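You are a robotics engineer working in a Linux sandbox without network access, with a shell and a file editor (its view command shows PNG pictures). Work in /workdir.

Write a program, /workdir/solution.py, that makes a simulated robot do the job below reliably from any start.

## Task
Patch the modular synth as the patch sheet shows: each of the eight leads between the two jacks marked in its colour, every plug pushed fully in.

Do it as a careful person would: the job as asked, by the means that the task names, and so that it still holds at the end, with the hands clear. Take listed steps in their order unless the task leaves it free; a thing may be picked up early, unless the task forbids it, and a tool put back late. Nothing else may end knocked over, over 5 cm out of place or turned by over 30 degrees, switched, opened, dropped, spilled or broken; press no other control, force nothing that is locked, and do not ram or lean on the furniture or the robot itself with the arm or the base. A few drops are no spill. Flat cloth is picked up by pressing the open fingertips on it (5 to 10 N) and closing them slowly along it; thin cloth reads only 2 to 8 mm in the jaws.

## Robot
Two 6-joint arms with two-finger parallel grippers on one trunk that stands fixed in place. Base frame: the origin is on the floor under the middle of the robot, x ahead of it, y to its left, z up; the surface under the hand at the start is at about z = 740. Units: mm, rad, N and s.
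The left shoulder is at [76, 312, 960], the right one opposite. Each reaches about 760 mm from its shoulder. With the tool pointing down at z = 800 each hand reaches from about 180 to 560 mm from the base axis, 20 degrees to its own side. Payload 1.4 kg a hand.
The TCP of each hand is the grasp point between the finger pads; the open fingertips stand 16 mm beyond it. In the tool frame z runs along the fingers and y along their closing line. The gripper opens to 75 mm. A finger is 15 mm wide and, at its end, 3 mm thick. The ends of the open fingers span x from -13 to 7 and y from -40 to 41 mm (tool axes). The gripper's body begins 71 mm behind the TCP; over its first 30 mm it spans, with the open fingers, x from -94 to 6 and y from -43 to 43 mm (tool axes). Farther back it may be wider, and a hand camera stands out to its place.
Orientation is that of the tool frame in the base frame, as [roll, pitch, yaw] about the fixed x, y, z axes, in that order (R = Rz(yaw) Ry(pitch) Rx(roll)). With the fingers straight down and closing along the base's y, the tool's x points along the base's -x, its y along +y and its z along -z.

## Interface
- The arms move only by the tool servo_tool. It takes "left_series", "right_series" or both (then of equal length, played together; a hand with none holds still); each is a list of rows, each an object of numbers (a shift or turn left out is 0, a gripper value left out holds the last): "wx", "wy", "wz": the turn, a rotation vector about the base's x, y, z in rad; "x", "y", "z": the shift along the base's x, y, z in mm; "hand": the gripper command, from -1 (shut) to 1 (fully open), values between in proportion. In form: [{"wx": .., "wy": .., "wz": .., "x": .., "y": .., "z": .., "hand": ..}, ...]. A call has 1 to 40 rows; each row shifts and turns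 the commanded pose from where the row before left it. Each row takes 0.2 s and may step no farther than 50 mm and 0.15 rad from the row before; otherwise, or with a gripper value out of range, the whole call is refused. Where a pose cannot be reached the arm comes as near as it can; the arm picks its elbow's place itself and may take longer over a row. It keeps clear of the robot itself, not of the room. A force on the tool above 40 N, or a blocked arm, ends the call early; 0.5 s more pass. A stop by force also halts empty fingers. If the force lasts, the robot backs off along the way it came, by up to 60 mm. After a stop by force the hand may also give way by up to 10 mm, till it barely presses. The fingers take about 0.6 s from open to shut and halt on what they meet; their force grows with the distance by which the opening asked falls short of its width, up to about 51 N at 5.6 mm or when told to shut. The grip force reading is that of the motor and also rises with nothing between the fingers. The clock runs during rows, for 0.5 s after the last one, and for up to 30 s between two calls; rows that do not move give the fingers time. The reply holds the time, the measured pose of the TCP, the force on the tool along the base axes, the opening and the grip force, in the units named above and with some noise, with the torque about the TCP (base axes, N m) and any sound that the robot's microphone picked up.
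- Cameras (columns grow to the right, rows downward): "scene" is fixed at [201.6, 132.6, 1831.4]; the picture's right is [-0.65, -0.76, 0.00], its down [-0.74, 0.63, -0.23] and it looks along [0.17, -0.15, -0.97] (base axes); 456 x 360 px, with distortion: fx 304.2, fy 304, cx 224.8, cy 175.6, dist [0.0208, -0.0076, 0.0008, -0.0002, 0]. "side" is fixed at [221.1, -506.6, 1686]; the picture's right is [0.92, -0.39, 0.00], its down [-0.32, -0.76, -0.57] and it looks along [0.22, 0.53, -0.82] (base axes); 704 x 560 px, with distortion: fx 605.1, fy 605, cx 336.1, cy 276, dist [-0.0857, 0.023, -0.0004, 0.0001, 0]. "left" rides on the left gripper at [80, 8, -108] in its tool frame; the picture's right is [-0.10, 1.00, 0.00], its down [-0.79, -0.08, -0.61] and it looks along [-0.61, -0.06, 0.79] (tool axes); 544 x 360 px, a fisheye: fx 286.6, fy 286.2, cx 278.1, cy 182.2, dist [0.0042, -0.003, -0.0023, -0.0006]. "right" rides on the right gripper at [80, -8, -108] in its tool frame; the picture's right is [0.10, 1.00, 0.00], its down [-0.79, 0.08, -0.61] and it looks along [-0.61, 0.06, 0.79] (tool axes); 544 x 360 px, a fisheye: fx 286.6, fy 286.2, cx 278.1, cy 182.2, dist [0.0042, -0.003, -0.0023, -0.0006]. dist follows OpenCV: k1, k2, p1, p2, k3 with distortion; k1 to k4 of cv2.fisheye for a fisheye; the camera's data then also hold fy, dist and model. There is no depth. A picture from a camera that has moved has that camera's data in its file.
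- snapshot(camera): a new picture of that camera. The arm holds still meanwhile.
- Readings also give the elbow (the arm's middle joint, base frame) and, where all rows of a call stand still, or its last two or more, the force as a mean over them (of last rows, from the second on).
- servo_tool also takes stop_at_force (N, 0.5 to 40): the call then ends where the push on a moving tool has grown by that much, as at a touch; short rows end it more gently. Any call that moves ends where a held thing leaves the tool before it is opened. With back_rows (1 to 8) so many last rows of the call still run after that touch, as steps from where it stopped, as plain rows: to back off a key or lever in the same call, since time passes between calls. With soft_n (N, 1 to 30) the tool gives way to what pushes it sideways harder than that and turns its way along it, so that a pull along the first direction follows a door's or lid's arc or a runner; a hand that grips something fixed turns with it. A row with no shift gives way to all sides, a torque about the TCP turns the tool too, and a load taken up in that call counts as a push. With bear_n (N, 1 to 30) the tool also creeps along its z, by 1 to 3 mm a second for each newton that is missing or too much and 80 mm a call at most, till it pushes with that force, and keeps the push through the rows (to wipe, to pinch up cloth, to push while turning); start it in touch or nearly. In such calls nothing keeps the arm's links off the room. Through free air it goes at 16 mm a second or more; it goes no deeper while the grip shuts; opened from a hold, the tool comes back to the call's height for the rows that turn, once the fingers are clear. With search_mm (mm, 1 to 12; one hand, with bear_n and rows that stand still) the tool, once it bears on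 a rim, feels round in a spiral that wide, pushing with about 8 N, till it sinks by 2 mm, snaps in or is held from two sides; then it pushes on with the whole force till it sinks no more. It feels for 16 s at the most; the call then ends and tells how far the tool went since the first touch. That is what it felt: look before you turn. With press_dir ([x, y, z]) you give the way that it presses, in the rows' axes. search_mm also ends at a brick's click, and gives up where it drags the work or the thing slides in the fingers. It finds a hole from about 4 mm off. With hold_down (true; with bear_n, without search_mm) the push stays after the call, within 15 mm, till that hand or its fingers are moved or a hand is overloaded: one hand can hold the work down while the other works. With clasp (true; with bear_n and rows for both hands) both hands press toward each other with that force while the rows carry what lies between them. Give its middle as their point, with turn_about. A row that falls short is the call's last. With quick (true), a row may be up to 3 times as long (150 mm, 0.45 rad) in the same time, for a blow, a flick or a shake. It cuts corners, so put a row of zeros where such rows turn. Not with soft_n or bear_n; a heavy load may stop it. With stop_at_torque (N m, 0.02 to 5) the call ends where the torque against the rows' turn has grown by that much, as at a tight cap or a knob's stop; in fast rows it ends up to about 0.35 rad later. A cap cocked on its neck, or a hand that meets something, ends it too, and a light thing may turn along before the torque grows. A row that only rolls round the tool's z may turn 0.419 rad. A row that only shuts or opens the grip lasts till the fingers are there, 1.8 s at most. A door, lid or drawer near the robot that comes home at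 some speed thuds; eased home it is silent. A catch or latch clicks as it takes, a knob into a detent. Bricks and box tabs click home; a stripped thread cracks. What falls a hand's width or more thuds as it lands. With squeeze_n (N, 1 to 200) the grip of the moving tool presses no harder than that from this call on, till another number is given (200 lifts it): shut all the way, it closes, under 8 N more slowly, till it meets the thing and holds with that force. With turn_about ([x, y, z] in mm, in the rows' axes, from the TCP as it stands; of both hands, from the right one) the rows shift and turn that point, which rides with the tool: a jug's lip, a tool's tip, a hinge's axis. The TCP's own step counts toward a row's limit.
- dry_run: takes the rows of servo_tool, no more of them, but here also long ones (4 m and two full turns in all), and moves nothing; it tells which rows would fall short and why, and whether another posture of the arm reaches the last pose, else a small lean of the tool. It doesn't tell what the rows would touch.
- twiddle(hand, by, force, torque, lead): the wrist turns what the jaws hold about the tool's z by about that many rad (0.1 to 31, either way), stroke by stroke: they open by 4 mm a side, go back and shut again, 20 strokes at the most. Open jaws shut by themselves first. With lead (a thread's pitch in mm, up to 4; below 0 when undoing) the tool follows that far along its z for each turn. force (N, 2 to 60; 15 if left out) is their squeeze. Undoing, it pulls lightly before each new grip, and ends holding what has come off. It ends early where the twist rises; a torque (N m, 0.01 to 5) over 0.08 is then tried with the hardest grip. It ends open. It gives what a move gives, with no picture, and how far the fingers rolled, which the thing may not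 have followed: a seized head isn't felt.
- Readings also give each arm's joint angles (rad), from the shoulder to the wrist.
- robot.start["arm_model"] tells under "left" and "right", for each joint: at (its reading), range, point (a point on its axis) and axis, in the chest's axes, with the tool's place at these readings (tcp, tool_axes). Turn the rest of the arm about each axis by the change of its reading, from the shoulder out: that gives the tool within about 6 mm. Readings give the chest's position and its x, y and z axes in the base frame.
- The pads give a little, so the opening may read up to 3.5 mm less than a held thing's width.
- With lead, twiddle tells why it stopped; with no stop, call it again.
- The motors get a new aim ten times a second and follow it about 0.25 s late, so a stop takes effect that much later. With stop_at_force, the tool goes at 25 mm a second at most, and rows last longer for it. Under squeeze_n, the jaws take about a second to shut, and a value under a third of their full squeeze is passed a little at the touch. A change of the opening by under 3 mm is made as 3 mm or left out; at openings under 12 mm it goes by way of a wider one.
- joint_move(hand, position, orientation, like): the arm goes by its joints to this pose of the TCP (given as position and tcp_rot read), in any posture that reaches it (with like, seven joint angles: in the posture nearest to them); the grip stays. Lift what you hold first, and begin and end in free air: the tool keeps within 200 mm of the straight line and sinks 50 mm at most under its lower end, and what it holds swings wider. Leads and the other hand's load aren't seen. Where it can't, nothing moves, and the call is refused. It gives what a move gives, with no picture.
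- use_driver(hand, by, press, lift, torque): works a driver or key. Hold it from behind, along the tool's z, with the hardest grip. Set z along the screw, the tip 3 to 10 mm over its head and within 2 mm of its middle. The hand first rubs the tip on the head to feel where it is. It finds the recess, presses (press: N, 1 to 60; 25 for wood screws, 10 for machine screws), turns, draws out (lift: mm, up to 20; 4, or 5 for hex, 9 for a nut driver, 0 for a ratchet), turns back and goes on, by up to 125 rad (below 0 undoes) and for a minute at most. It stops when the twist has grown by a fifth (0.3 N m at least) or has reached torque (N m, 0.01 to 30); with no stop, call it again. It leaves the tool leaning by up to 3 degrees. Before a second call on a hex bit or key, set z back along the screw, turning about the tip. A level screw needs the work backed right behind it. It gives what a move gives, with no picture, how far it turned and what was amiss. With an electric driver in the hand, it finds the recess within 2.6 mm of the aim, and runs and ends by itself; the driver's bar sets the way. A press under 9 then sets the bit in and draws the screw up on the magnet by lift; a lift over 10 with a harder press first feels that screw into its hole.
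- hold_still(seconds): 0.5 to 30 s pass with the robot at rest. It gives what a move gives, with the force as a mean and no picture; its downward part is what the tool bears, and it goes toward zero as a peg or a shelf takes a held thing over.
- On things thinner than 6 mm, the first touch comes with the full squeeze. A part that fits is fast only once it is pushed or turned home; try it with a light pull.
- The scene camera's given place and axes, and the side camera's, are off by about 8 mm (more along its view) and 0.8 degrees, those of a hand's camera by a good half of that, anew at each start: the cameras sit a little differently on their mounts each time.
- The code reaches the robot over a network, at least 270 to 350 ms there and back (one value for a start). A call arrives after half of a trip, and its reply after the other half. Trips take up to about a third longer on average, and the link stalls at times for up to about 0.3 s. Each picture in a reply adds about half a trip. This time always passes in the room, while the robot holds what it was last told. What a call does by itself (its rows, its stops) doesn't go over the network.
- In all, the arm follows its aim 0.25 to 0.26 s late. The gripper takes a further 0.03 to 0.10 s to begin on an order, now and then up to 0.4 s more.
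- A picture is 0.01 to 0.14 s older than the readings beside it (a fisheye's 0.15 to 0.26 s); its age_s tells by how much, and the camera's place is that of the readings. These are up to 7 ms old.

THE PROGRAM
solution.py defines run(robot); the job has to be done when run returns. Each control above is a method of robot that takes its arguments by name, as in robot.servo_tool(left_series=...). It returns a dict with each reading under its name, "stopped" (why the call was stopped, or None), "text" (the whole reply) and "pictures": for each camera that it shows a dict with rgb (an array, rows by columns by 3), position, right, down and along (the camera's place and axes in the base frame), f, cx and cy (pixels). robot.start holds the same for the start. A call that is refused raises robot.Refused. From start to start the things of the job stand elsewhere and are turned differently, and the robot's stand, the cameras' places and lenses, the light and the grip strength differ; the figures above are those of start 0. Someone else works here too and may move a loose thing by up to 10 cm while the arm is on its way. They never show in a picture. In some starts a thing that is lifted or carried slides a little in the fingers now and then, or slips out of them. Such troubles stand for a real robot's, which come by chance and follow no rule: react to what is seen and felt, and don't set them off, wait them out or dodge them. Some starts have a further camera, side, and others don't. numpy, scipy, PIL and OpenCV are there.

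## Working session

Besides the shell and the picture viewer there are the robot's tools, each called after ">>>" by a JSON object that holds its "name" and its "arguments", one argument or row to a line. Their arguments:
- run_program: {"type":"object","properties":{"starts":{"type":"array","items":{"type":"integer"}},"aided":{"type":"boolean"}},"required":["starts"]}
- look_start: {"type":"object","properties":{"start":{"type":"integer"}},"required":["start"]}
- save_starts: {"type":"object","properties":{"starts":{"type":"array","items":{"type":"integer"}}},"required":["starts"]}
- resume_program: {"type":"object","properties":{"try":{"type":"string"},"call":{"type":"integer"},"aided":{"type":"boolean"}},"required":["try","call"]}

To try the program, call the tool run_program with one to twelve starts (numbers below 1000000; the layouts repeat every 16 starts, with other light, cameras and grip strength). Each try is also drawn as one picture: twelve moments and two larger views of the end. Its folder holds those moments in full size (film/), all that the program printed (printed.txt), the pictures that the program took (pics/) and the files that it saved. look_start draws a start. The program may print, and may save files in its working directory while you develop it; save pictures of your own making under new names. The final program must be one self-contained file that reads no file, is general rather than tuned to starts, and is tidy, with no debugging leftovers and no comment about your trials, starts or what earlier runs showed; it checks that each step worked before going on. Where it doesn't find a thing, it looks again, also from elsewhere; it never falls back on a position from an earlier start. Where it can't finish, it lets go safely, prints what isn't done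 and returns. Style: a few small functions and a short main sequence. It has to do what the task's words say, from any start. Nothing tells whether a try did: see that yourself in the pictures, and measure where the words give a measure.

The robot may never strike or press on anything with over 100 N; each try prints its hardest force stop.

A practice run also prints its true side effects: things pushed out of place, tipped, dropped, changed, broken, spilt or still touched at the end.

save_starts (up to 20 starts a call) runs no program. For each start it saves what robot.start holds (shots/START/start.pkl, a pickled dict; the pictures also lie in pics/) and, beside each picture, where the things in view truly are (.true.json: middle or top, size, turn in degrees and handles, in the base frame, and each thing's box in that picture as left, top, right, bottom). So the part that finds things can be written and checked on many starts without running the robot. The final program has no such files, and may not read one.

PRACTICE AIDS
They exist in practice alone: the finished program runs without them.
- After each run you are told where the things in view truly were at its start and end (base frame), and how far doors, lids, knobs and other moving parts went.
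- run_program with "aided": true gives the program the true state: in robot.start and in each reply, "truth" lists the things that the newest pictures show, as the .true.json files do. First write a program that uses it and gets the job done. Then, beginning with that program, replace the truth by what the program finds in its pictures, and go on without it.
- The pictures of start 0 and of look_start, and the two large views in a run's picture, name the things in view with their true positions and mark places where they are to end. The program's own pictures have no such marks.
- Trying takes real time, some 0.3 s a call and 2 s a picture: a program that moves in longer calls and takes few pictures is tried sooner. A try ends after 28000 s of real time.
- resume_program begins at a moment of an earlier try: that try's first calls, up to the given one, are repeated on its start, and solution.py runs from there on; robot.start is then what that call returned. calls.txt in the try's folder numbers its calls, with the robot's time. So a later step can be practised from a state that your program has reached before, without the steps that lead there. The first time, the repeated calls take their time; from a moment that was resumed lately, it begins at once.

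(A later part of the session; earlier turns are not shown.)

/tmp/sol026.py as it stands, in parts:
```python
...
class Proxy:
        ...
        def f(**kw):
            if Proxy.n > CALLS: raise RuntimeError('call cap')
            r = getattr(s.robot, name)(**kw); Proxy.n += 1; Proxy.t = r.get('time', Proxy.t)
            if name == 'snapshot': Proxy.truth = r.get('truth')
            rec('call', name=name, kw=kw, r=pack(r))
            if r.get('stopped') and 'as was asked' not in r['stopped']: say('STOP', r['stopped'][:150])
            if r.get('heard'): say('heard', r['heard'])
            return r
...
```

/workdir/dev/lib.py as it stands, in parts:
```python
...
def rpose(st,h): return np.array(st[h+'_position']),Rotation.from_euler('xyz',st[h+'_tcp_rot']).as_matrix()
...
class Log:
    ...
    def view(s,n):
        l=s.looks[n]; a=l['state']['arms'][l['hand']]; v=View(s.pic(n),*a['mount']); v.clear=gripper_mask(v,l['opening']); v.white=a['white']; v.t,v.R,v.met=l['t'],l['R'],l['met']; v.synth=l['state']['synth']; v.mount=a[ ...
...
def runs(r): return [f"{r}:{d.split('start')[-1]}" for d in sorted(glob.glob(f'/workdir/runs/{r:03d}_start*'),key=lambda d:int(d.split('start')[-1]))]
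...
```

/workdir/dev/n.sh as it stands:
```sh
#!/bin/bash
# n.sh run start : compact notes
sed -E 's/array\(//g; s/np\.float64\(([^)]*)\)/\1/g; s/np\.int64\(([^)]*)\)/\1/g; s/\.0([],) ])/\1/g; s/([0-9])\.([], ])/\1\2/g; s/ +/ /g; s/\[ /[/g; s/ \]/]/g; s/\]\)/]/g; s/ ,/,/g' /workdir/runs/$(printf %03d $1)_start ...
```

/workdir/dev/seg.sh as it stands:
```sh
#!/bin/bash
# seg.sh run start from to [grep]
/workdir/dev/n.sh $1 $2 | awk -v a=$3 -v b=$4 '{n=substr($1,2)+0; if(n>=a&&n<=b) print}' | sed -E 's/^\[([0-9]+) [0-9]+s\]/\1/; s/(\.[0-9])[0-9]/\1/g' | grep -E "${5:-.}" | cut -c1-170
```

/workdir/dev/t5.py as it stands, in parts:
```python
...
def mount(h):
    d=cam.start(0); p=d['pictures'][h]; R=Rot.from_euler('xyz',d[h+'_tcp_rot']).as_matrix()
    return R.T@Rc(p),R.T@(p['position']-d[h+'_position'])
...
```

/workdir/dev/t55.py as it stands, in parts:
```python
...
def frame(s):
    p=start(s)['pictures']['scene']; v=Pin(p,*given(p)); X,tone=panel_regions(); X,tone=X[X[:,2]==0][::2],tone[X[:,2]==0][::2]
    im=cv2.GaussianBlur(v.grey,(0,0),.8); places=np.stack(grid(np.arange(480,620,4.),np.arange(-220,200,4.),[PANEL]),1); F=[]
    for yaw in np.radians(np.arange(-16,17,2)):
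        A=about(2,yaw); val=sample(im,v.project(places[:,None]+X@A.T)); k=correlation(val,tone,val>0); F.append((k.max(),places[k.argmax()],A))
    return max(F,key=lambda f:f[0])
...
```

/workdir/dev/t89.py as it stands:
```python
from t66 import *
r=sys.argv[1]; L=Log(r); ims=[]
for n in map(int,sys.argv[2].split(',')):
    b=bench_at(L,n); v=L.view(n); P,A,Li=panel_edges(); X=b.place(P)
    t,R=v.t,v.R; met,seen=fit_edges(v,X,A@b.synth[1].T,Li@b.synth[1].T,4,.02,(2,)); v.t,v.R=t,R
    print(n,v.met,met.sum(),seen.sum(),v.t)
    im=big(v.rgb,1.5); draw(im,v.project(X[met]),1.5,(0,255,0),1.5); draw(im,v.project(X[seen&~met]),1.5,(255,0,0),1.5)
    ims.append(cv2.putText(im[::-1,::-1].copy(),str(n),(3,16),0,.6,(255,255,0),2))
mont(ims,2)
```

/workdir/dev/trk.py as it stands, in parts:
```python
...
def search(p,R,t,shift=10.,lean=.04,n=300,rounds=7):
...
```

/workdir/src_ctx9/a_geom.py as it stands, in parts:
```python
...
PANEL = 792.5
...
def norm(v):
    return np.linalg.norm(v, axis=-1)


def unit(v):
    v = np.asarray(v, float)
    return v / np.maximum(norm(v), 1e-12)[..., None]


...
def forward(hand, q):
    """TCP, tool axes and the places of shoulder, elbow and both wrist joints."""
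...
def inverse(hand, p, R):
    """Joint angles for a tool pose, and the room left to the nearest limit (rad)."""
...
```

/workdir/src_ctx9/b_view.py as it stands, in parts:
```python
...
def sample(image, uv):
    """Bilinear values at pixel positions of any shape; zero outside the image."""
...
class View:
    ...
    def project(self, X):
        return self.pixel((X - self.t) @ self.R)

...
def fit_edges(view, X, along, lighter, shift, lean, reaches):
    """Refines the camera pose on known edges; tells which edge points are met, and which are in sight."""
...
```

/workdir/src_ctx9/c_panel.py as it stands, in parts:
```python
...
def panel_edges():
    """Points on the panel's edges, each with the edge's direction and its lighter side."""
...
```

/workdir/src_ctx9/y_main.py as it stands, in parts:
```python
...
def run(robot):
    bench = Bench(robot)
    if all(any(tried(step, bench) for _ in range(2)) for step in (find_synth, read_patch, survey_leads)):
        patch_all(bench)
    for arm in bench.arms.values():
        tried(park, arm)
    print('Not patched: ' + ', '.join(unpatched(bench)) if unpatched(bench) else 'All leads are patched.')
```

View /workdir/v/b.png

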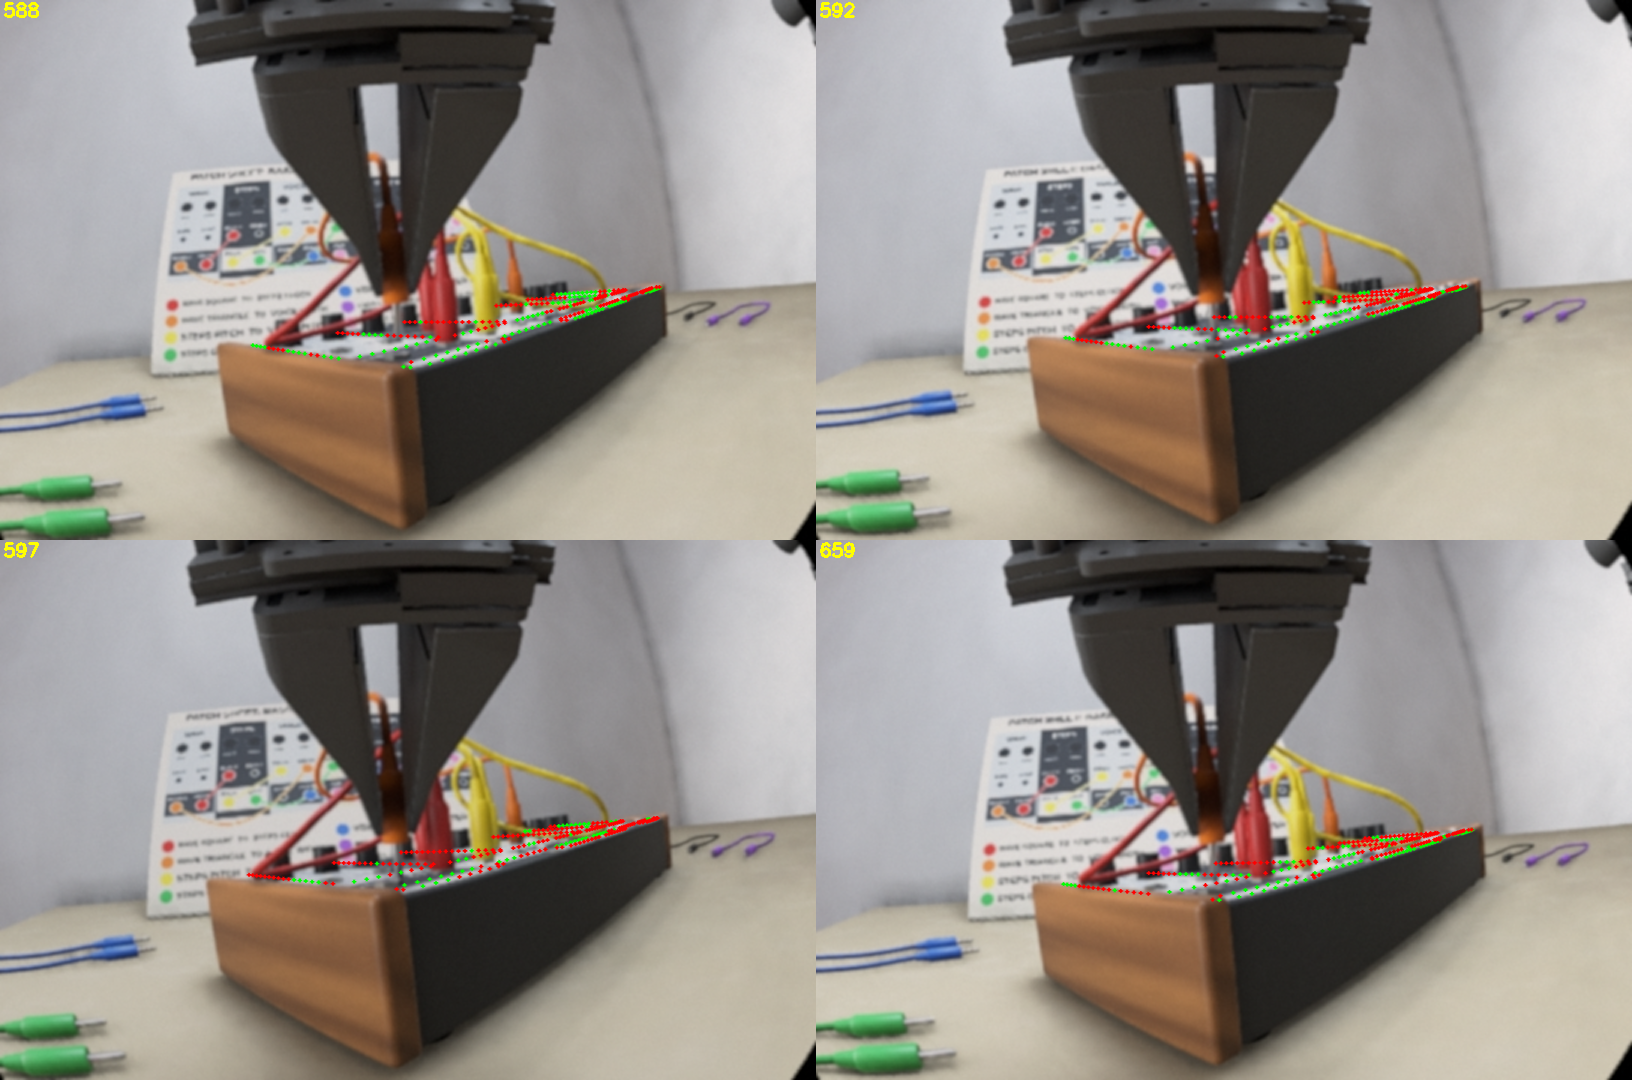

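```bash
cd /workdir; cat dev/hook.py | head -70; cat > dev/t90.py <<'E'
from t66 import *
rows=[]
for r in runs(26)+runs(27)+runs(29):
    L=Log(r)
    for n,l in L.looks.items():
        if l['caller']=='hover':
            s=l['state']['synth']; a=l['state']['arms'][l['hand']]
            p=l['t']+l['R']@a['mount'][1].T@(np.array([18,0,28.])-a['mount'][0]); Y=(p-s[0])@s[1]
            rows.append((l['t'][2]-PANEL,l['met'],Y[0],Y[1]))
rows=np.array(rows)
for lo,hi in ((0,22),(22,26),(26,30),(30,34),(34,40),(40,50),(50,99)):
    for name,m in (('F',rows[:,2]<-28),('B',rows[:,2]>=-28)):
        k=rows[(rows[:,0]>=lo)&(rows[:,0]<hi)&m]
        if len(k): print(lo,hi,name,len(k),'fail',(k[:,1]==0).sum(),'met pct',np.percentile(k[:,1],[10,50,90]))
E
cd dev; python t90.py
```

```text
# ================================================================ development hooks
import pickle, time, sys
np.set_printoptions(precision=2, suppress=True, linewidth=200)
LOG = open('log.pk', 'wb'); T0 = time.time()
def rec(kind, **kw):
    pickle.dump((kind, Proxy.n, kw), LOG); LOG.flush()
def pack(r):
    r = {k: v for k, v in r.items() if k not in ('arm_model',)}
    if 'pictures' in r:
        r['pictures'] = {c: dict(p, rgb=cv2.imencode('.png', p['rgb'])[1]) for c, p in r['pictures'].items() if c in SIDE}
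    return r
class Proxy:
    n = 0; t = 0; truth = None
    def __init__(s, robot):
        s.robot, s.start, s.Refused = robot, robot.start, robot.Refused; rec('start', r=pack(robot.start))
    def __getattr__(s, name):
        def f(**kw):
            if Proxy.n > CALLS: raise RuntimeError('call cap')
            r = getattr(s.robot, name)(**kw); Proxy.n += 1; Proxy.t = r.get('time', Proxy.t)
            if name == 'snapshot': Proxy.truth = r.get('truth')
            rec('call', name=name, kw=kw, r=pack(r))
            if r.get('stopped') and 'as was asked' not in r['stopped']: say('STOP', r['stopped'][:150])
            if r.get('heard'): say('heard', r['heard'])
            return r
        return f
TXT = open('notes.txt', 'w')
def say(*a):
    print(f'[{Proxy.n} {Proxy.t:.0f}s]', *[round(float(x), 2) if isinstance(x, (float, np.floating)) else x for x in a], file=TXT, flush=True)
def truth(c): return [(t['centre'], t.get('tilt')) for t in Proxy.truth or [] if t['name'].startswith(c) and 'plug' in t['name']]
def state(b):
    return dict(synth=b.synth, sheet=b.sheet, patch=b.patch, plugged=set(b.plugged), edge=b.edge, span=b.span, seen=dict(b.seen), arms={h: dict(offset=a.offset, mount=a.mount, white=a.white) for h, a in b.arms.items()})
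_look = Bench.look
def look(self, arm, *a, **k):
    o = arm.offset.copy(); v = _look(self, arm, *a, **k)
    p, R, _ = forward(arm.hand, v.joints + o); p1, R1 = arm.tool_of(v)
    rec('look', hand=arm.hand, t=v.t, R=v.R, met=v.met, opening=float(arm.read('opening')), moved=p1 - p, state=state(self), caller=sys._getframe(1).f_code.co_name)
    return v
Bench.look = look
_run = run
def run(robot):
    try: _run(Proxy(robot))
    except Exception:
        import traceback; say(traceback.format_exc()[-900:]); print("EXC")
    finally: say('end', 'real', time.time() - T0)
0 22 F 87 fail 6 met pct [102.  125.  150.4]
0 22 B 17 fail 2 met pct [ 57.6 128.  154.6]
22 26 F 92 fail 0 met pct [114.2 138.5 186.9]
22 26 B 64 fail 0 met pct [101.  132.  164.8]
26 30 F 108 fail 0 met pct [131.7 163.  192. ]
26 30 B 83 fail 0 met pct [111.2 144.  176.6]
30 34 F 135 fail 0 met pct [132.4 166.  199. ]
30 34 B 128 fail 4 met pct [109.7 148.  189. ]
34 40 F 105 fail 0 met pct [130.  165.  202.6]
34 40 B 122 fail 19 met pct [  0.  151.  198.3]
40 50 F 23 fail 0 met pct [141.  171.  198.6]
40 50 B 28 fail 2 met pct [135.4 158.  179.2]
50 99 F 18 fail 0 met pct [141.4 180.  190. ]
```

```bash
cd /workdir; cat > dev/t90.py <<'E'
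from t66 import *
rows=[]
for r in runs(26)+runs(27)+runs(29):
    L=Log(r); f=[]; pf=[]
    for n,l in L.looks.items():
        if l['caller']=='hover':
            s=l['state']['synth']; a=l['state']['arms'][l['hand']]
            p=l['t']+l['R']@a['mount'][1].T@(np.array([18,0,28.])-a['mount'][0]); Y=(p-s[0])@s[1]
            if l['met']==0: f.append((n,round(l['t'][2]-PANEL),int(Y[0]),int(Y[1])))
            elif n-2 in L.looks and L.looks[n-2]['caller']=='hover': rows.append((l['t'][2]-PANEL,l['met'],norm(l['moved'][:2]),abs(l['moved'][2])))
        if l['caller']=='press' and l['met']==0: pf.append((n,round(l['t'][2]-PANEL)))
    print(r,f,'| press',len(pf),pf[:8])
rows=np.array(rows)
for lo,hi in ((0,20),(20,23),(23,26),(26,30),(30,34),(34,40),(40,99)):
    k=rows[(rows[:,0]>=lo)&(rows[:,0]<hi)]
    if len(k): print(lo,hi,len(k),'xy',np.percentile(k[:,2],[50,80,95]),'z',np.percentile(k[:,3],[50,80,95]))
for lo,hi in ((70,100),(100,115),(115,130),(130,150),(150,300)):
    k=rows[(rows[:,1]>=lo)&(rows[:,1]<hi)]
    if len(k): print('met',lo,hi,len(k),'xy',np.percentile(k[:,2],[50,80,95]),'z',np.percentile(k[:,3],[50,80,95]))
E
cd dev; python t90.py
```

```text
26:16 [] | press 0 []
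26:18 [(784, 36, -11, -97), (785, 36, -11, -97), (834, 36, -12, -96), (835, 36, -12, -96), (883, 39, -13, -97), (884, 39, -13, -97), (932, 36, -12, -97), (935, 34, -13, -96), (936, 34, -13, -96), (1000, 44, -13, -98), (1001, 44, -13, -98), (1064, 36, -12, -96), (1069, 34, -13, -97), (1070, 34, -13, -97), (1135, 37, -11, -95), (1136, 37, -11, -95), (1186, 35, -12, -97), (1187, 35, -12, -97), (1235, 37, -14, -98), (1238, 35, -14, -96), (1239, 35, -14, -96), (1361, 30, -4, -120), (1897, 31, -12, -94), (1900, 32, -10, -96), (1901, 32, -10, -96)] | press 0 []
26:19 [] | press 2 [(1814, 69), (1818, 62)]
26:22 [(1403, 21, -8, -151), (1404, 21, -8, -151)] | press 9 [(519, 9), (521, 7), (523, 7), (871, 13), (1190, 23), (1194, 20), (1485, 25), (1489, 21)]
27:24 [] | press 0 []
27:25 [] | press 0 []
27:27 [] | press 0 []
27:29 [] | press 0 []
29:28 [] | press 0 []
29:30 [(659, 20, -45, 151), (660, 20, -45, 151), (2561, 14, -43, 150), (2562, 14, -43, 150)] | press 6 [(597, 21), (599, 20), (601, 19), (616, 21), (633, 19), (637, 19)]
29:31 [] | press 13 [(1349, 52), (1351, 50), (1353, 47), (1355, 47), (1371, 50), (1373, 51), (1375, 48), (1377, 47)]
29:34 [] | press 0 []
29:35 [] | press 0 []
29:37 [] | press 0 []
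29:39 [(1193, 11, -44, 151), (1194, 11, -44, 151)] | press 0 []
29:42 [] | press 3 [(1855, 13), (1857, 11), (1859, 11)]
0 20 33 xy [2.02 4.24 6.65] z [0.18 0.59 0.93]
20 23 63 xy [1.   1.9  2.81] z [0.2  0.39 0.93]
23 26 97 xy [0.8 1.5 2.5] z [0.2  0.38 0.73]
26 30 136 xy [0.53 1.13 2.24] z [0.17 0.38 0.68]
30 34 164 xy [0.51 1.09 1.87] z [0.17 0.37 0.59]
34 40 119 xy [0.42 0.92 1.48] z [0.17 0.31 0.49]
40 99 33 xy [0.42 0.85 1.34] z [0.16 0.47 0.55]
met 70 100 17 xy [0.76 2.57 5.06] z [0.35 0.85 1.07]
met 100 115 41 xy [0.76 1.82 4.49] z [0.24 0.61 0.97]
met 115 130 70 xy [0.99 2.03 3.57] z [0.18 0.43 0.73]
met 130 150 200 xy [0.54 1.24 2.47] z [0.18 0.38 0.71]
met 150 300 317 xy [0.56 1.11 1.89] z [0.17 0.32 0.52]
```

```bash
cd /workdir; cat > dev/t91.py <<'E'
from t66 import *
import random
random.seed(1)
def peak(v,frame,pts,d,rng,sign):
    sm=cv2.GaussianBlur(v.rgb.mean(2),(0,0),.7)
    X=frame[0]+(pts[:,None]+rng[:,None]*np.array(d))@frame[1].T
    uv=v.project(X); ok=(sample(v.clear,uv)>.99).all(1)
    if ok.sum()<3: return None
    g=sign*np.gradient(sample(sm,uv[ok]),axis=1); g=cv2.blur(g,(3,1))
    pk=rng[g.argmax(1)]; return np.median(pk),np.percentile(pk,80)-np.percentile(pk,20),ok.sum()
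for r in runs(27)+runs(29):
    L=Log(r); ns=[n for n,l in L.looks.items() if l['caller'] in('hover','watch_lowering') and l['met']>160 and 33<l['t'][2]-PANEL<75]
    out=[];o2=[];o3=[]
    for n in random.sample(ns,min(25,len(ns))):
        v=L.view(n); c=(v.t-v.synth[0])@v.synth[1]
        ys=c[1]+np.arange(-120,121,8.); ys=ys[abs(ys)<155]
        p=peak(v,v.synth,np.c_[0*ys-65,ys,0*ys],(0,0,1),np.arange(-55,-43,.1),-1)
        if p: out.append(p)
        for s in (1,-1):
            if abs(c[1]-s*165)<130:
                zs=np.arange(-8,-42,-3.)
                p=peak(v,v.synth,np.c_[0*zs-65,0*zs,zs],(0,s,0),np.arange(161,169,.1),1)
                if p: o2.append((round(s*c[1]),round(p[0],1)))
    out=np.array(out); print(r,len(out),np.percentile(out[:,0],[10,50,90]),np.median(out[:,1]).round(2),sorted(o2)[::2])
E
cd dev; python t91.py 2>&1 | sed -E 's/np\.float64\(([^)]*)\)/\1/g'
```

```text
27:24 14 [-52.74 -51.3  -45.78] 2.57 [(148, 166.5), (152, 168.8), (154, 167.6), (165, 168.5), (168, 168.4), (194, 166.9)]
27:25 11 [-52.5 -49.2 -47.2] 2.58 [(149, 166.5), (167, 168.2), (196, 166.1), (197, 165.9)]
27:27 7 [-53.12 -52.4  -50.18] 1.42 [(140, 168.1), (164, 166.3), (191, 166.0), (193, 166.1)]
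27:29 8 [-49.99 -48.95 -48.67] 0.21 [(112, 168.9), (139, 168.9), (188, 167.6)]
29:28 6 [-52.3  -51.57 -49.3 ] 0.85 [(76, 166.9), (93, 166.1), (174, 166.1), (221, 164.8), (221, 165.0)]
29:30 9 [-53.32 -52.6  -52.16] 0.54 [(60, 168.7), (61, 168.3), (70, 166.9), (77, 167.2), (249, 164.4), (259, 163.5)]
29:31 6 [-53.7  -52.7  -50.67] 0.66 [(133, 166.5), (177, 166.0), (206, 165.5)]
29:34 9 [-53.98 -52.5  -52.17] 0.76 [(126, 167.2), (145, 166.4), (166, 166.2), (171, 166.2), (198, 166.0)]
29:35 7 [-52.89 -49.8  -48.68] 1.98 [(139, 166.4)]
29:37 8 [-53.46 -52.7  -51.48] 0.56 [(138, 166.3), (154, 166.1), (166, 166.1), (181, 166.1), (207, 165.4)]
29:39 6 [-51.05 -48.95 -48.55] 0.38 [(123, 166.6), (190, 167.5), (215, 164.9), (216, 164.9), (217, 164.6), (219, 164.8), (225, 164.9)]
29:42 8 [-50.47 -48.9  -48.47] 1.79 [(138, 166.5), (179, 168.2), (206, 167.1)]
```

```bash
cd /workdir; cat > dev/t92.py <<'E'
from t66 import *
rows=[]
for r in runs(25)+runs(26)+runs(27)+runs(29):
    L=Log(r); txt=subprocess.run(['dev/n.sh',*r.split(':')],capture_output=True,text=True,cwd='/workdir').stdout.splitlines()
    slant=None; ep=None; prev=''
    for l in txt:
        m=re.match(r'\[(\d+) \d+s\] (\w+) ?(.*)',l)
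        if not m: continue
        n,k,rest=int(m[1]),m[2],m[3]
        if ep and k in('upright','plan','SETBACK','DONE','held'):
            ep['ok']=k in('upright','DONE'); rows.append(ep); ep=None
        if k=='opening': slant=float(re.search(r'slant (\S+)',rest)[1])
        if k=='side':
            f=rest.split(); ds=float(f[4]); last=ds
        if k=='plan' and prev=='side':
            slant+=last; lean=float(re.search(r'lean (\S+)',rest)[1]); ep=dict(r=r,n=n,jack=rest[:7],tilt=slant-lean,lean=lean,pecks=0,h=[])
        if ep and k=='push' and prev=='hover': ep['pecks']+=1
        if ep and k=='hover' and n in L.looks: ep['h'].append(L.looks[n]['t'][2]-PANEL)
        prev=k
rows=[e for e in rows if e['h']]
for e in rows: e['h']=min(e['h'])
pickle.dump(rows,open('/tmp/eps.pk','wb'))
def tab(key,bins):
    for lo,hi in zip(bins,bins[1:]):
        k=[e for e in rows if lo<=e[key]<hi]
        if k: print(key,lo,hi,len(k),'first',sum(e['ok'] and e['pecks']<=1 for e in k),'ok',sum(e['ok'] for e in k))
tab('tilt',[-9,-1,1,3,5,7,9,20]); tab('h',[0,16,20,24,28,32,40,99])
for e in rows:
    if not e['ok'] or e['pecks']>1 or e['h']<18: print(e['r'],e['n'],e['jack'],'tilt %.0f lean %.0f h %.0f'%(e['tilt'],e['lean'],e['h']),e['pecks'],e['ok'])
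E
cd dev; python t92.py
```

```text
tilt -9 -1 1 first 1 ok 1
tilt -1 1 73 first 62 ok 70
tilt 1 3 97 first 79 ok 85
tilt 3 5 106 first 91 ok 95
tilt 5 7 41 first 30 ok 35
tilt 7 9 18 first 11 ok 13
tilt 9 20 14 first 10 ok 12
h 0 16 9 first 0 ok 0
h 16 20 19 first 8 ok 11
h 20 24 43 first 32 ok 37
h 24 28 56 first 46 ok 53
h 28 32 105 first 93 ok 101
h 32 40 103 first 92 ok 95
h 40 99 17 first 15 ok 16
25:1 239 (1, 4)  tilt 2 lean 56 h 24 3 False
25:1 302 (1, 4)  tilt 4 lean 60 h 16 1 True
25:1 1157 (1, 8)  tilt 2 lean 55 h 29 2 True
25:1 1471 (1, 9)  tilt 2 lean 60 h 11 3 False
25:1 1538 (1, 9)  tilt 8 lean 59 h 15 2 False
25:1 1657 (1, 9)  tilt 6 lean 58 h 18 1 False
25:5 138 (1, 2)  tilt 6 lean 56 h 24 3 True
25:5 265 (0, 2)  tilt 0 lean 54 h 28 2 True
25:5 349 (1, 4)  tilt 4 lean 58 h 18 1 True
25:5 551 (0, 0)  tilt 2 lean 57 h 17 3 False
25:5 620 (0, 0)  tilt 10 lean 61 h 8 5 False
25:5 750 (0, 0)  tilt 4 lean 60 h 15 3 False
25:5 821 (0, 0)  tilt 10 lean 59 h 16 5 False
25:5 1167 (0, 5)  tilt 0 lean 55 h 27 2 True
25:5 1440 (0, 7)  tilt 4 lean 59 h 15 3 False
25:5 1616 (0, 7)  tilt 0 lean 55 h 27 3 False
25:5 1677 (0, 7)  tilt 2 lean 59 h 17 4 False
25:7 380 (0, 0)  tilt 0 lean 56 h 23 2 True
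25:7 755 (1, 8)  tilt 4 lean 57 h 23 3 False
25:7 1290 (1, 11) tilt 6 lean 60 h 23 0 False
25:7 1339 (1, 11) tilt 2 lean 55 h 36 1 False
25:7 1370 (1, 11) tilt 4 lean 55 h 38 1 False
25:10 162 (1, 2)  tilt 4 lean 55 h 25 3 False
25:10 219 (1, 2)  tilt 6 lean 55 h 25 3 True
25:10 1117 (1, 9)  tilt 8 lean 60 h 8 1 False
25:10 1339 (1, 10) tilt 4 lean 60 h 15 2 False
25:10 1557 (1, 11) tilt 6 lean 56 h 30 1 False
25:10 1590 (1, 11) tilt 10 lean 60 h 20 3 True
26:18 399 (0, 0)  tilt 9 lean 54 h 30 2 True
26:18 930 (1, 9)  tilt 2 lean 54 h 33 0 False
26:18 996 (1, 9)  tilt 6 lean 51 h 47 0 False
26:18 1062 (1, 9)  tilt 2 lean 54 h 34 0 False
26:18 1131 (1, 9)  tilt 3 lean 53 h 36 0 False
26:18 1182 (1, 9)  tilt 0 lean 54 h 34 0 False
26:18 1233 (1, 9)  tilt 0 lean 54 h 34 0 False
26:18 1891 (1, 9)  tilt 2 lean 54 h 30 0 False
26:19 772 (1, 5)  tilt 0 lean 55 h 24 2 True
26:22 489 (0, 0)  tilt 6 lean 58 h 16 2 True
26:22 1397 (1, 11) tilt 2 lean 57 h 22 0 False
26:22 1448 (1, 11) tilt 2 lean 55 h 26 3 True
27:24 136 (0, 1)  tilt 2 lean 54 h 31 3 True
27:24 1200 (1, 11) tilt 8 lean 58 h 27 2 True
27:25 745 (0, 5)  tilt 2 lean 55 h 27 2 True
27:27 360 (0, 2)  tilt 0 lean 44 h 63 2 True
27:27 518 (0, 0)  tilt 0 lean 54 h 30 2 True
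27:27 1268 (0, 6)  tilt 6 lean 57 h 24 2 True
27:29 269 (0, 2)  tilt 4 lean 58 h 18 1 True
29:28 274 (0, 2)  tilt 6 lean 57 h 18 3 False
29:28 861 (1, 8)  tilt 4 lean 55 h 31 2 True
29:28 1244 (0, 6)  tilt 2 lean 53 h 35 3 False
29:28 1307 (0, 6)  tilt 2 lean 53 h 35 3 True
29:30 131 (0, 1)  tilt 4 lean 54 h 23 3 True
29:30 586 (0, 0)  tilt 2 lean 55 h 22 3 False
29:30 655 (0, 0)  tilt 4 lean 56 h 24 0 False
29:31 400 (0, 0)  tilt 8 lean 57 h 25 3 True
29:31 640 (0, 3)  tilt 2 lean 55 h 28 3 False
29:31 697 (0, 3)  tilt 4 lean 55 h 29 3 True
29:35 547 (0, 0)  tilt 4 lean 58 h 20 2 True
29:35 765 (1, 8)  tilt 4 lean 55 h 30 3 False
29:35 824 (1, 8)  tilt 6 lean 57 h 24 3 True
29:37 1025 (0, 8)  tilt 0 lean 54 h 33 2 True
29:37 1132 (1, 10) tilt 2 lean 55 h 29 3 True
29:39 546 (0, 2)  tilt 4 lean 58 h 16 1 True
29:39 695 (0, 0)  tilt 8 lean 57 h 19 3 False
29:39 758 (0, 0)  tilt 8 lean 57 h 18 5 False
29:39 891 (0, 0)  tilt 6 lean 58 h 0 3 False
29:39 956 (0, 0)  tilt 4 lean 54 h 22 5 False
29:39 1082 (0, 0)  tilt 4 lean 55 h 19 3 False
29:39 1151 (0, 0)  tilt 8 lean 58 h 0 2 False
29:42 755 (1, 8)  tilt 0 lean 51 h 34 2 True
```

```bash
cd /workdir; dev/seg.sh 29 39 660 1330 "take|opening|plan|side|SETB|DONE|lay|held" | cut -c1-150; dev/seg.sh 29 39 891 945 "hover|push"; cd dev; python t89.py 29:39 697,699,893,895
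```

```text
662 DONE orange (1, 5) True
668 take orange left (0, 0) [-79 63]
680 opening 8.5 tip [23.9 0 21.6] slant 60.8 cost 2.7 way [0.5 0.1 -0.8] short -4.1 16 twist 0.2
682 plan (0, 0) left az -20.8 lean 56.8 cost 2.0
695 held [191, 190, 173] [163, 162, 162, 162] 243.7
695 side -1.4 0.4 1 0.9 4.5 0.8 []
695 plan (0, 0) left az -20.8 lean 57.3 cost 4.1
745 plan (0, 0) left az -20.8 lean 58.0 cost 2.4
758 held [190, 187, 167] [213, 214, 213, 213] 246.2
758 side -0.2 0.4 1 -0.2 0 0.7 []
758 plan (0, 0) left az -20.8 lean 57.3 cost 4.1
847 SETBACK next_step ['orange'] the hole was not found
848 lay [351.6 86.5 744.5] 78.5 -0 5.5
863 take orange left (0, 0) [-72 92]
876 opening 8.5 tip [15.3 0 25.4] slant 59.3 cost 2.7 way [0 0 -1] short 2.7 16 twist -2.5
878 plan (0, 0) left az -20.9 lean 55.3 cost 1.7
891 held [188, 184, 171] [161, 156, 158, 153] 238.8
891 side -1.9 0.5 1 -0.2 4.5 0.6 []
891 plan (0, 0) left az -20.9 lean 57.8 cost 4.3
943 plan (0, 0) left az -20.9 lean 58.0 cost 3.5
956 held [192, 179, 152] [220, 218, 212, 215] 248.4
956 side -0.1 0.5 1 0.5 -6 0.2 []
956 plan (0, 0) left az -20.9 lean 53.8 cost 2.2
1035 SETBACK next_step ['orange'] the hole was not found
1036 lay [352.0 87.1 744.5] 78.5 -0 5.4
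1055 take orange left (0, 0) [-71 95]
1067 opening 8.5 tip [13.7 0 26.6] slant 54.4 cost 1.1 way [0 0 -1] short 1.7 16 twist -0.9
1069 plan (0, 0) left az -20.9 lean 52.4 cost 1.0
1082 held [196, 189, 182] [160, 158, 157, 152] 243.0
1082 side -2.1 0.5 1 0.2 4.5 0.6 []
1082 plan (0, 0) left az -20.9 lean 54.9 cost 2.9
1138 plan (0, 0) left az -20.9 lean 54.9 cost 2.9
1151 held [194, 186, 161] [214, 216, 214, 211] 248.4
1151 side -0.1 0.5 1 -0.5 7.5 0.2 []
1151 plan (0, 0) left az -20.9 lean 58.4 cost 6.1
1194 SETBACK next_step ['orange'] the panel is not to be seen
1195 lay [352.5 87.2 744.5] 78.5 0 5.3
1210 take orange left (0, 0) [-66 102]
1222 opening 8.4 tip [21.2 0 25.5] slant 49.0 cost 0.1 way [0.1 -0.6 -0.7] short -4.9 28 twist 0.2
1224 plan (0, 0) left az -20.9 lean 49.0 cost 0.5
1237 held [201, 199, 186] [163, 157, 157, 161] 245.8
1237 side -1.3 0.4 1 2.8 -7.5 0.7 []
1237 plan (0, 0) left az -20.9 lean 41.5 cost 0.5
1276 DONE orange (0, 0) True
1278 take green left (1, 6) [59 309]
1290 opening 8.2 tip [17.3 0 29.2] slant 54.5 cost 0.9 way [0 -0 -1] short 1.2 16 twist 0.3
1294 plan (1, 6) left az -35.9 lean 52.5 cost 0.9
1307 held [116, 135, 143] [181, 176, 179, 178] 252.4
1307 side 0.6 0.1 2 0.2 1.5 0.5 []
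1307 plan (1, 6) left az -35.9 lean 54.0 cost 0.9
893 hover [-6.0 5.6 5.2]
895 hover [-2.0 3.6 3.5]
897 hover [-2.5 1.5 2.1]
899 hover [4.7 -5.5 5.3]
902 push True [-0.7 -1.5 1.1] cmd [0 0 -4.5] felt [-2.7 1.8 9.1] []
908 hover [-1.1 3.8 2.9]
910 hover [-4.4 3.7 2.4]
912 hover [-1.3 4.2 5.2]
914 hover [1.2 -7.7 6.7]
917 push True [-1.2 -1.7 1.1] cmd [0 0 -4.5] felt [1.2 -0.9 3.4] []
919 push True [-2.2 -1.4 1.1] cmd [0 0 -9] felt [1.8 -1 6] []
921 push True [-1.3 -1.7 0.9] cmd [0 0 -13.5] felt [-2 0.6 16.3] []
927 hover [0.4 -1.7 3.0]
929 hover [-8.6 3 4.2]
931 hover [-4.7 5.2 2.9]
933 hover [-0.5 0.8 3.9]
936 push True [-3.5 1.3 1.3] cmd [0 0 -4.5] felt [1.9 -0.7 4.9] []
938 push True [-5.4 1.8 1.4] cmd [0 0 -9] felt [-2.2 0.8 13.2] []
697 135 137 242 [323.76 189.8  816.64]
699 136 135 242 [321.06 190.97 815.56]
893 122 121 242 [310.95 196.89 809.2 ]
895 119 108 242 [315.39 195.62 808.47]
```

View /workdir/v/b.png

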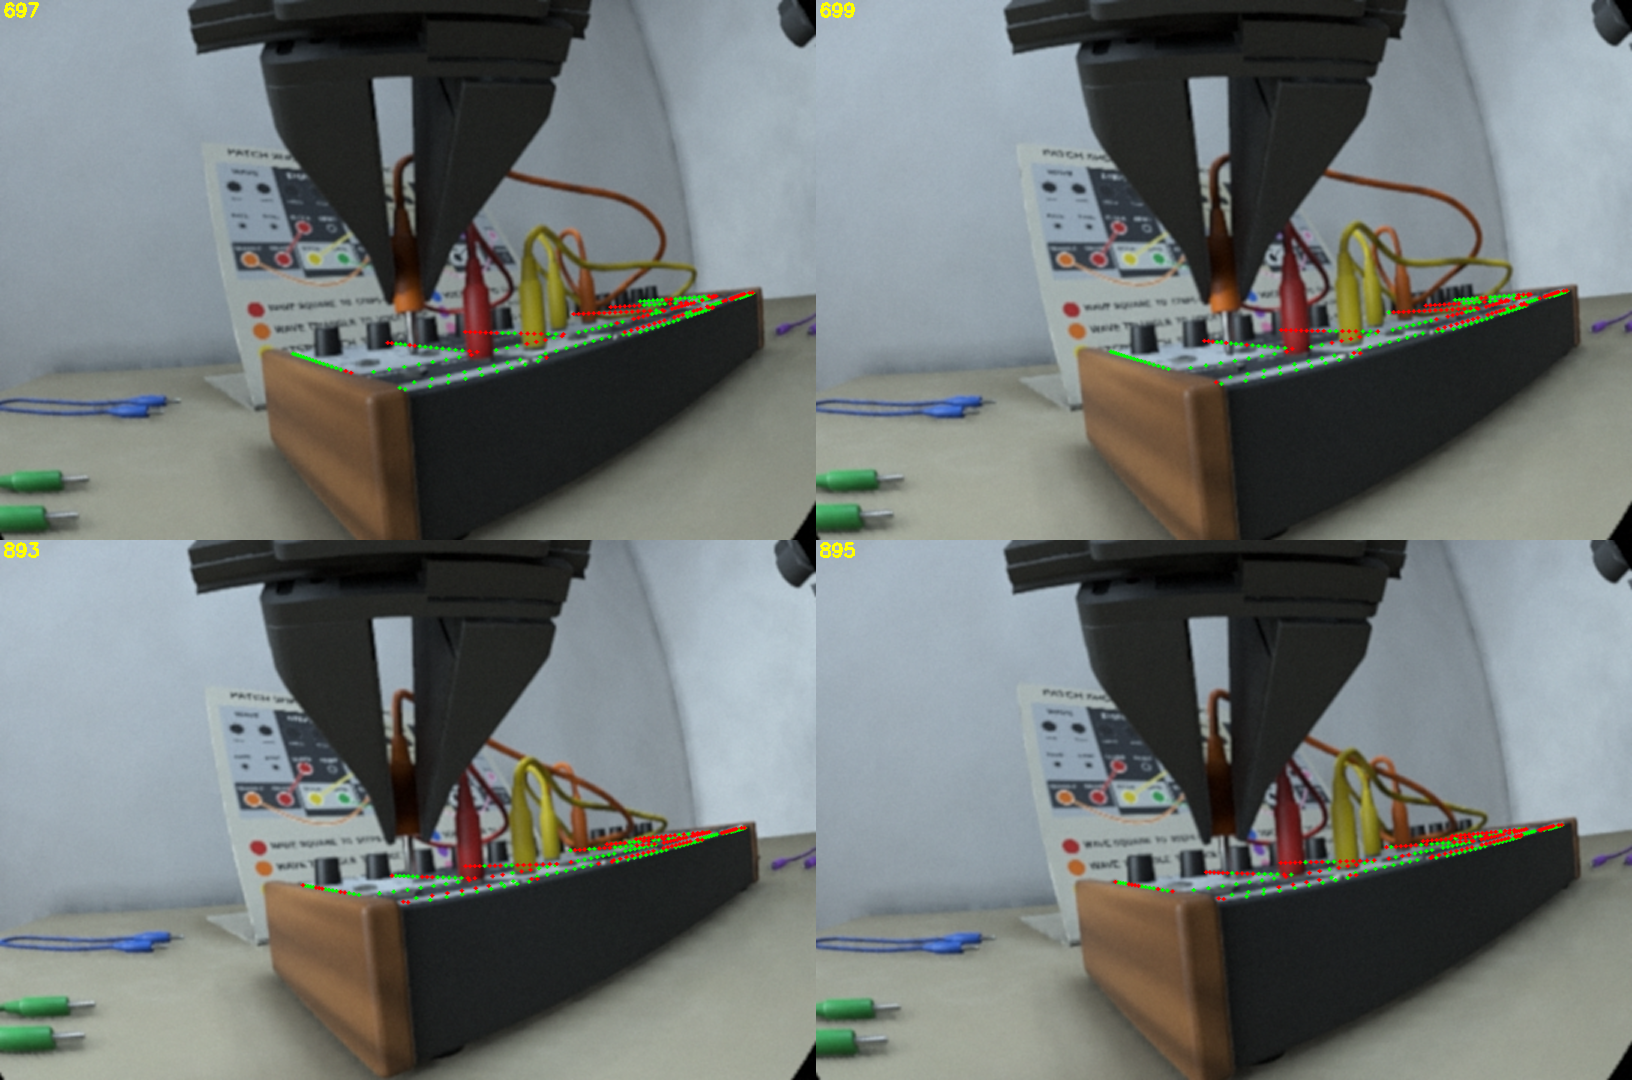

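```bash
cd /workdir; cat > dev/t93.py <<'E'
from t66 import *
import random
random.seed(1)
P,A,Li=panel_edges(); keep=np.abs(P[:,1])<164.9
rows=[]
for r in runs(27)+runs(29):
    L=Log(r); ns=[]
    for n,l in L.looks.items():
        s=l['state']['synth']; c=(l['t']-s[0])@s[1]
        if l['met']>150 and abs(c[1])>185 and 35<c[2]<130 and abs(c[1])<330 and c[0]>-260: ns.append(n)
    for n in random.sample(ns,min(14,len(ns))):
        v=L.view(n); p,R=v.synth
        fit_edges(v,p+P[keep]@R.T,A[keep]@R.T,Li[keep]@R.T,4,.02,(2,2))
        c=(v.t-p)@R; s=np.sign(c[1]); sm=cv2.GaussianBlur(v.rgb.mean(2),(0,0),.7)
        xs=np.arange(-20,50,4.); rng=np.arange(157,170,.1)
        X=p+np.stack([xs[:,None]+0*rng,s*rng+0*xs[:,None],0*xs[:,None]+0*rng],-1)@R.T
        uv=v.project(X); ok=(sample(v.clear,uv)>.99).all(1)
        if ok.sum()<6: continue
        g=-np.gradient(sample(sm,uv[ok]).mean(0)); g=np.convolve(g,np.ones(5),'same')
        rows.append(((abs(c[1])-165)/c[2],rng[g.argmax()]))
rows=np.array(rows)
for lo,hi in ((0,.4),(.4,.7),(.7,1),(1,1.4),(1.4,2),(2,3),(3,9)):
    k=rows[(rows[:,0]>=lo)&(rows[:,0]<hi)]
    if len(k): print(lo,hi,len(k),np.percentile(k[:,1],[20,50,80]))
E
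cd dev; python t93.py
```

```text
0 0.4 41 [164.4 164.6 164.7]
0.4 0.7 59 [164.2 164.6 164.7]
0.7 1 14 [164.2 164.4 164.6]
1 1.4 4 [164.08 164.25 164.54]
1.4 2 2 [163.84 164.05 164.26]
2 3 1 [162.8 162.8 162.8]
```

```bash
cd /workdir; cat > dev/t94.py <<'E'
from t66 import *
from multiprocessing import Pool
P,A,Li=panel_edges(); end=np.abs(P[:,1])>164.9
models=[(165,0),(165,.5),(166,1),(166.4,1.4),(165.5,1),(167,2),(166,1.5),None]
def work(r):
    L=Log(r); eps=[]; cur=[]
    for n,l in L.looks.items():
        s=l['state']['synth']; c=(l['t']-s[0])@s[1]
        if l['caller'] in('hover','watch_lowering') and abs(c[1])>185 and c[2]<75 and 7<l['opening']<10:
            if cur and (n-cur[-1]>6 or len(cur)>=6): eps.append(cur); cur=[]
            if cur or l['caller']=='watch_lowering': cur.append(n)
    eps.append(cur); out=[]
    for ep in eps:
        if len(ep)<5: continue
        res=[]
        for m in models:
            d=[];mets=[]; off=None
            for n in ep:
                v=L.view(n); p,R=v.synth; c=(v.t-p)@R; h=L.looks[n]['hand']
                Q=P.copy(); near=end&(P[:,1]*c[1]>0); k=np.ones(len(P),bool)
                if m: Q[near,1]=np.sign(c[1])*m[0]; Q[near,2]=m[1]
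                else: k=~near
                rd=L.calls[n]['r']; q=inverse(h,*rpose(rd,h))[0]
                if off is not None:
                    pp,RR,_=forward(h,q+off); v.t,v.R=pp+RR@v.mount[0],RR@v.mount[1]
                met,_=fit_edges(v,p+Q[k]@R.T,A[k]@R.T,Li[k]@R.T,4,.02,(6,4,3,2,2))
                RT=v.R@v.mount[1].T; pt=v.t-RT@v.mount[0]
                if off is None: off=inverse(h,pt,RT)[0]-q
                pp,RR,_=forward(h,q+off); tip=np.array([18,0,28.]); e=pt+RT@tip-pp-RR@tip
                d.append(e@unit(RR[:,2]*[1,1,0])); mets.append(met.sum())
            res.append((np.mean(d[3:]),np.std(d[3:]),np.mean(mets[3:])))
        out.append((r,ep[0],c,np.array(res)))
    return out
if __name__=='__main__':
    O=sum(Pool(4).map(work,runs(26)+runs(27)+runs(29)),[])
    for r,n,c,res in O: print(r,n,c.round(),res[:,0].round(1))
    Z=np.array([o[3] for o in O]); print(models); print('mean',Z[:,:,0].mean(0),'\nsd',Z[:,:,0].std(0),'\njit',Z[:,:,1].mean(0),'\nmet',Z[:,:,2].mean(0))
E
cd dev; nproc; OMP_NUM_THREADS=1 timeout 550 python t94.py
```

```text
2multiprocessing.pool.RemoteTraceback: 
"""
Traceback (most recent call last):
  File "/workdir/dev/t94.py", line 23, in work
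    rd=L.calls[n]['r']; q=inverse(h,*rpose(rd,h))[0]
                                     ~~~~~^^^^^^
  File "/workdir/dev/lib.py", line 8, in rpose
    def rpose(st,h): return np.array(st[h+'_position']),Rotation.from_euler('xyz',st[h+'_tcp_rot']).as_matrix()
                                     ~~^^^^^^^^^^^^^^^
KeyError: 'left_position'
"""

The above exception was the direct cause of the following exception:

Traceback (most recent call last):
  File "/workdir/dev/t94.py", line 35, in <module>
    O=sum(Pool(4).map(work,runs(26)+runs(27)+runs(29)),[])
          ~~~~~~~~~~~^^^^^^^^^^^^^^^^^^^^^^^^^^^^^^^^^
KeyError: 'left_position'
```

```bash
cd /workdir/dev; sed -i "s/rd=L.calls\[n\]\['r'\];/rd=next(L.calls[k]['r'] for k in range(n,0,-1) if h+'_position' in L.calls[k]['r']);/; s/Pool(4)/Pool(2)/" t94.py; OMP_NUM_THREADS=1 timeout 550 python t94.py
```

```text
26:16 444 [-178.  202.   27.] [-0.1  0.3  0.5  0.7  0.8  1.5  1.2  2.4]
26:18 391 [-180.  194.   31.] [1.  1.2 1.4 1.6 1.5 1.7 1.7 2.3]
26:18 1351 [-134. -192.   23.] [-0.4 -0.1  0.   0.1  0.4  0.4  0.6 -0.1]
26:18 1801 [-146. -208.   31.] [-0.2  0.5  0.7  1.   0.9  1.5  1.2 -0.1]
26:19 858 [-178.  197.   31.] [0.8 1.  0.7 1.2 0.9 1.4 1.4 2. ]
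26:22 158 [-171.  194.   49.] [0.1 0.4 0.5 0.7 0.5 0.9 0.7 2.1]
26:22 481 [-178.  210.   18.] [-0.9 -0.2  1.1  1.5  1.1  2.9  1.7 -0. ]
26:22 1389 [-149. -198.   21.] [-0.4 -0.   0.5  1.1  0.7  1.8  1.4  1.2]
26:22 1440 [-150. -198.   27.] [0.2 0.8 1.  1.3 1.3 1.6 1.8 1.7]
27:24 455 [-188.  195.   44.] [0.6 0.8 0.9 0.9 0.9 1.  0.9 1.7]
27:24 1195 [-143. -204.   29.] [-0.8 -0.2 -0.3  0.   0.1  0.6  0.5 -0.1]
27:24 1388 [-149. -205.   46.] [ 0.   0.2  0.3  0.4  0.4  0.4  0.5 -0.3]
27:25 460 [-180.  197.   33.] [0.9 1.2 1.4 1.4 1.5 1.7 1.6 2.2]
27:25 1027 [-136. -192.   31.] [-0.4 -0.2  0.6  0.9  0.4  1.4  0.7  0.3]
27:27 510 [-174.  194.   30.] [1.2 1.5 1.4 1.5 1.6 1.6 1.7 2.7]
27:27 1131 [-141. -195.   41.] [-0.6 -0.3 -0.2 -0.1 -0.1  0.1  0.1 -0.5]
27:29 401 [-167.  192.   27.] [0.5 0.8 0.7 0.8 1.  1.  1.1 2. ]
27:29 942 [-125. -196.   23.] [-0.1  0.5  0.7  1.   1.   1.5  1.5 -0.2]
29:28 61 [-111.  196.   27.] [-0.   0.4  0.8  1.1  0.8  1.5  1.2 -0.1]
29:28 125 [-141.  221.   35.] [-0.6  0.1  0.5  1.   0.6  1.6  1.3  1.1]
29:28 1426 [-142. -197.   21.] [-1.1 -0.4 -0.1  0.3  0.3  1.1  0.9  0.3]
29:30 56 [-121.  199.   30.] [0.4 1.1 1.3 1.8 1.5 2.3 2.  2.6]
29:30 123 [-151.  221.   23.] [-0.3  0.2  1.3  2.   0.7  3.3  1.7  1.8]
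29:30 578 [-156.  258.   23.] [-1.3 -1.1 -0.6  0.9 -0.6  2.   0.1  1.2]
29:30 647 [-155.  253.   20.] [-2.6 -1.7 -0.4  0.8 -0.5  2.8  0.8  0.3]
29:30 2551 [-163.  242.   14.] [-0.9 -0.6 -1.6 -1.3 -1.5 -1.3 -0.9 -0.8]
29:31 392 [-171.  207.   25.] [-0.8  0.1  0.5  1.1  0.9  2.4  2.   2.2]
29:34 400 [-183.  198.   42.] [0.6 0.8 0.8 1.  0.8 1.  1.  1.2]
29:34 1039 [-147. -195.   24.] [0.3 0.9 1.4 1.9 1.4 2.5 2.1 0.7]
29:34 1181 [-150. -211.   22.] [-1.6 -0.5  0.1  0.9  0.3  1.5  1.1  1.2]
29:37 435 [-176.  207.   29.] [0.5 1.1 1.3 1.6 1.6 2.2 2.2 2.1]
29:37 1323 [-151. -193.   24.] [-0.2  0.4  0.6  0.9  0.7  1.7  1.4  1.5]
29:39 128 [-161.  190.   25.] [1.1 1.4 1.8 2.1 1.8 2.3 2.2 1.6]
29:39 538 [-154.  188.   17.] [-0.9 -0.1  0.1  0.4  0.3  1.1  0.6 -1. ]
29:39 687 [-161.  220.   19.] [-2.  -0.8  0.4  1.5  0.7  2.5  2.   0.3]
29:39 750 [-156.  214.   22.] [-2.8 -1.5  0.3  1.2  0.4  2.1  1.4 -0.2]
29:39 883 [-171.  221.    0.] [-1.3 -2.1 -2.4 -1.9 -2.4 -1.1 -1.2 -0.3]
29:39 948 [-168.  220.   24.] [-1.4 -0.1  1.4  2.1  1.2  3.6  2.5  0.5]
29:39 1074 [-169.  224.   21.] [-2.7 -0.6  1.2  2.3  1.5  3.1  2.7 -0.4]
29:39 1143 [-168.  223.   22.] [-3.7 -1.8 -2.1 -1.1 -1.9  0.8 -0.1 -0.7]
29:39 2244 [-146. -192.   29.] [-0.2  0.3  0.4  0.7  0.6  1.   0.9 -0. ]
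29:42 488 [-180.  211.   34.] [0.6 1.1 1.5 2.  1.7 2.6 2.2 1.4]
29:42 1834 [-143. -197.   21.] [-0.3  0.9  1.2  2.1  1.5  2.8  2.2  2.1]
[(165, 0), (165, 0.5), (166, 1), (166.4, 1.4), (165.5, 1), (167, 2), (166, 1.5), None]
mean [-0.47  0.13  0.51  0.96  0.64  1.59  1.22  0.88] 
sd [1.1  0.87 0.9  0.88 0.9  1.01 0.82 1.07] 
jit [0.38 0.36 0.29 0.32 0.31 0.3  0.33 0.3 ] 
met [150.59 150.15 150.38 150.26 149.88 149.85 149.62 133.52]
```

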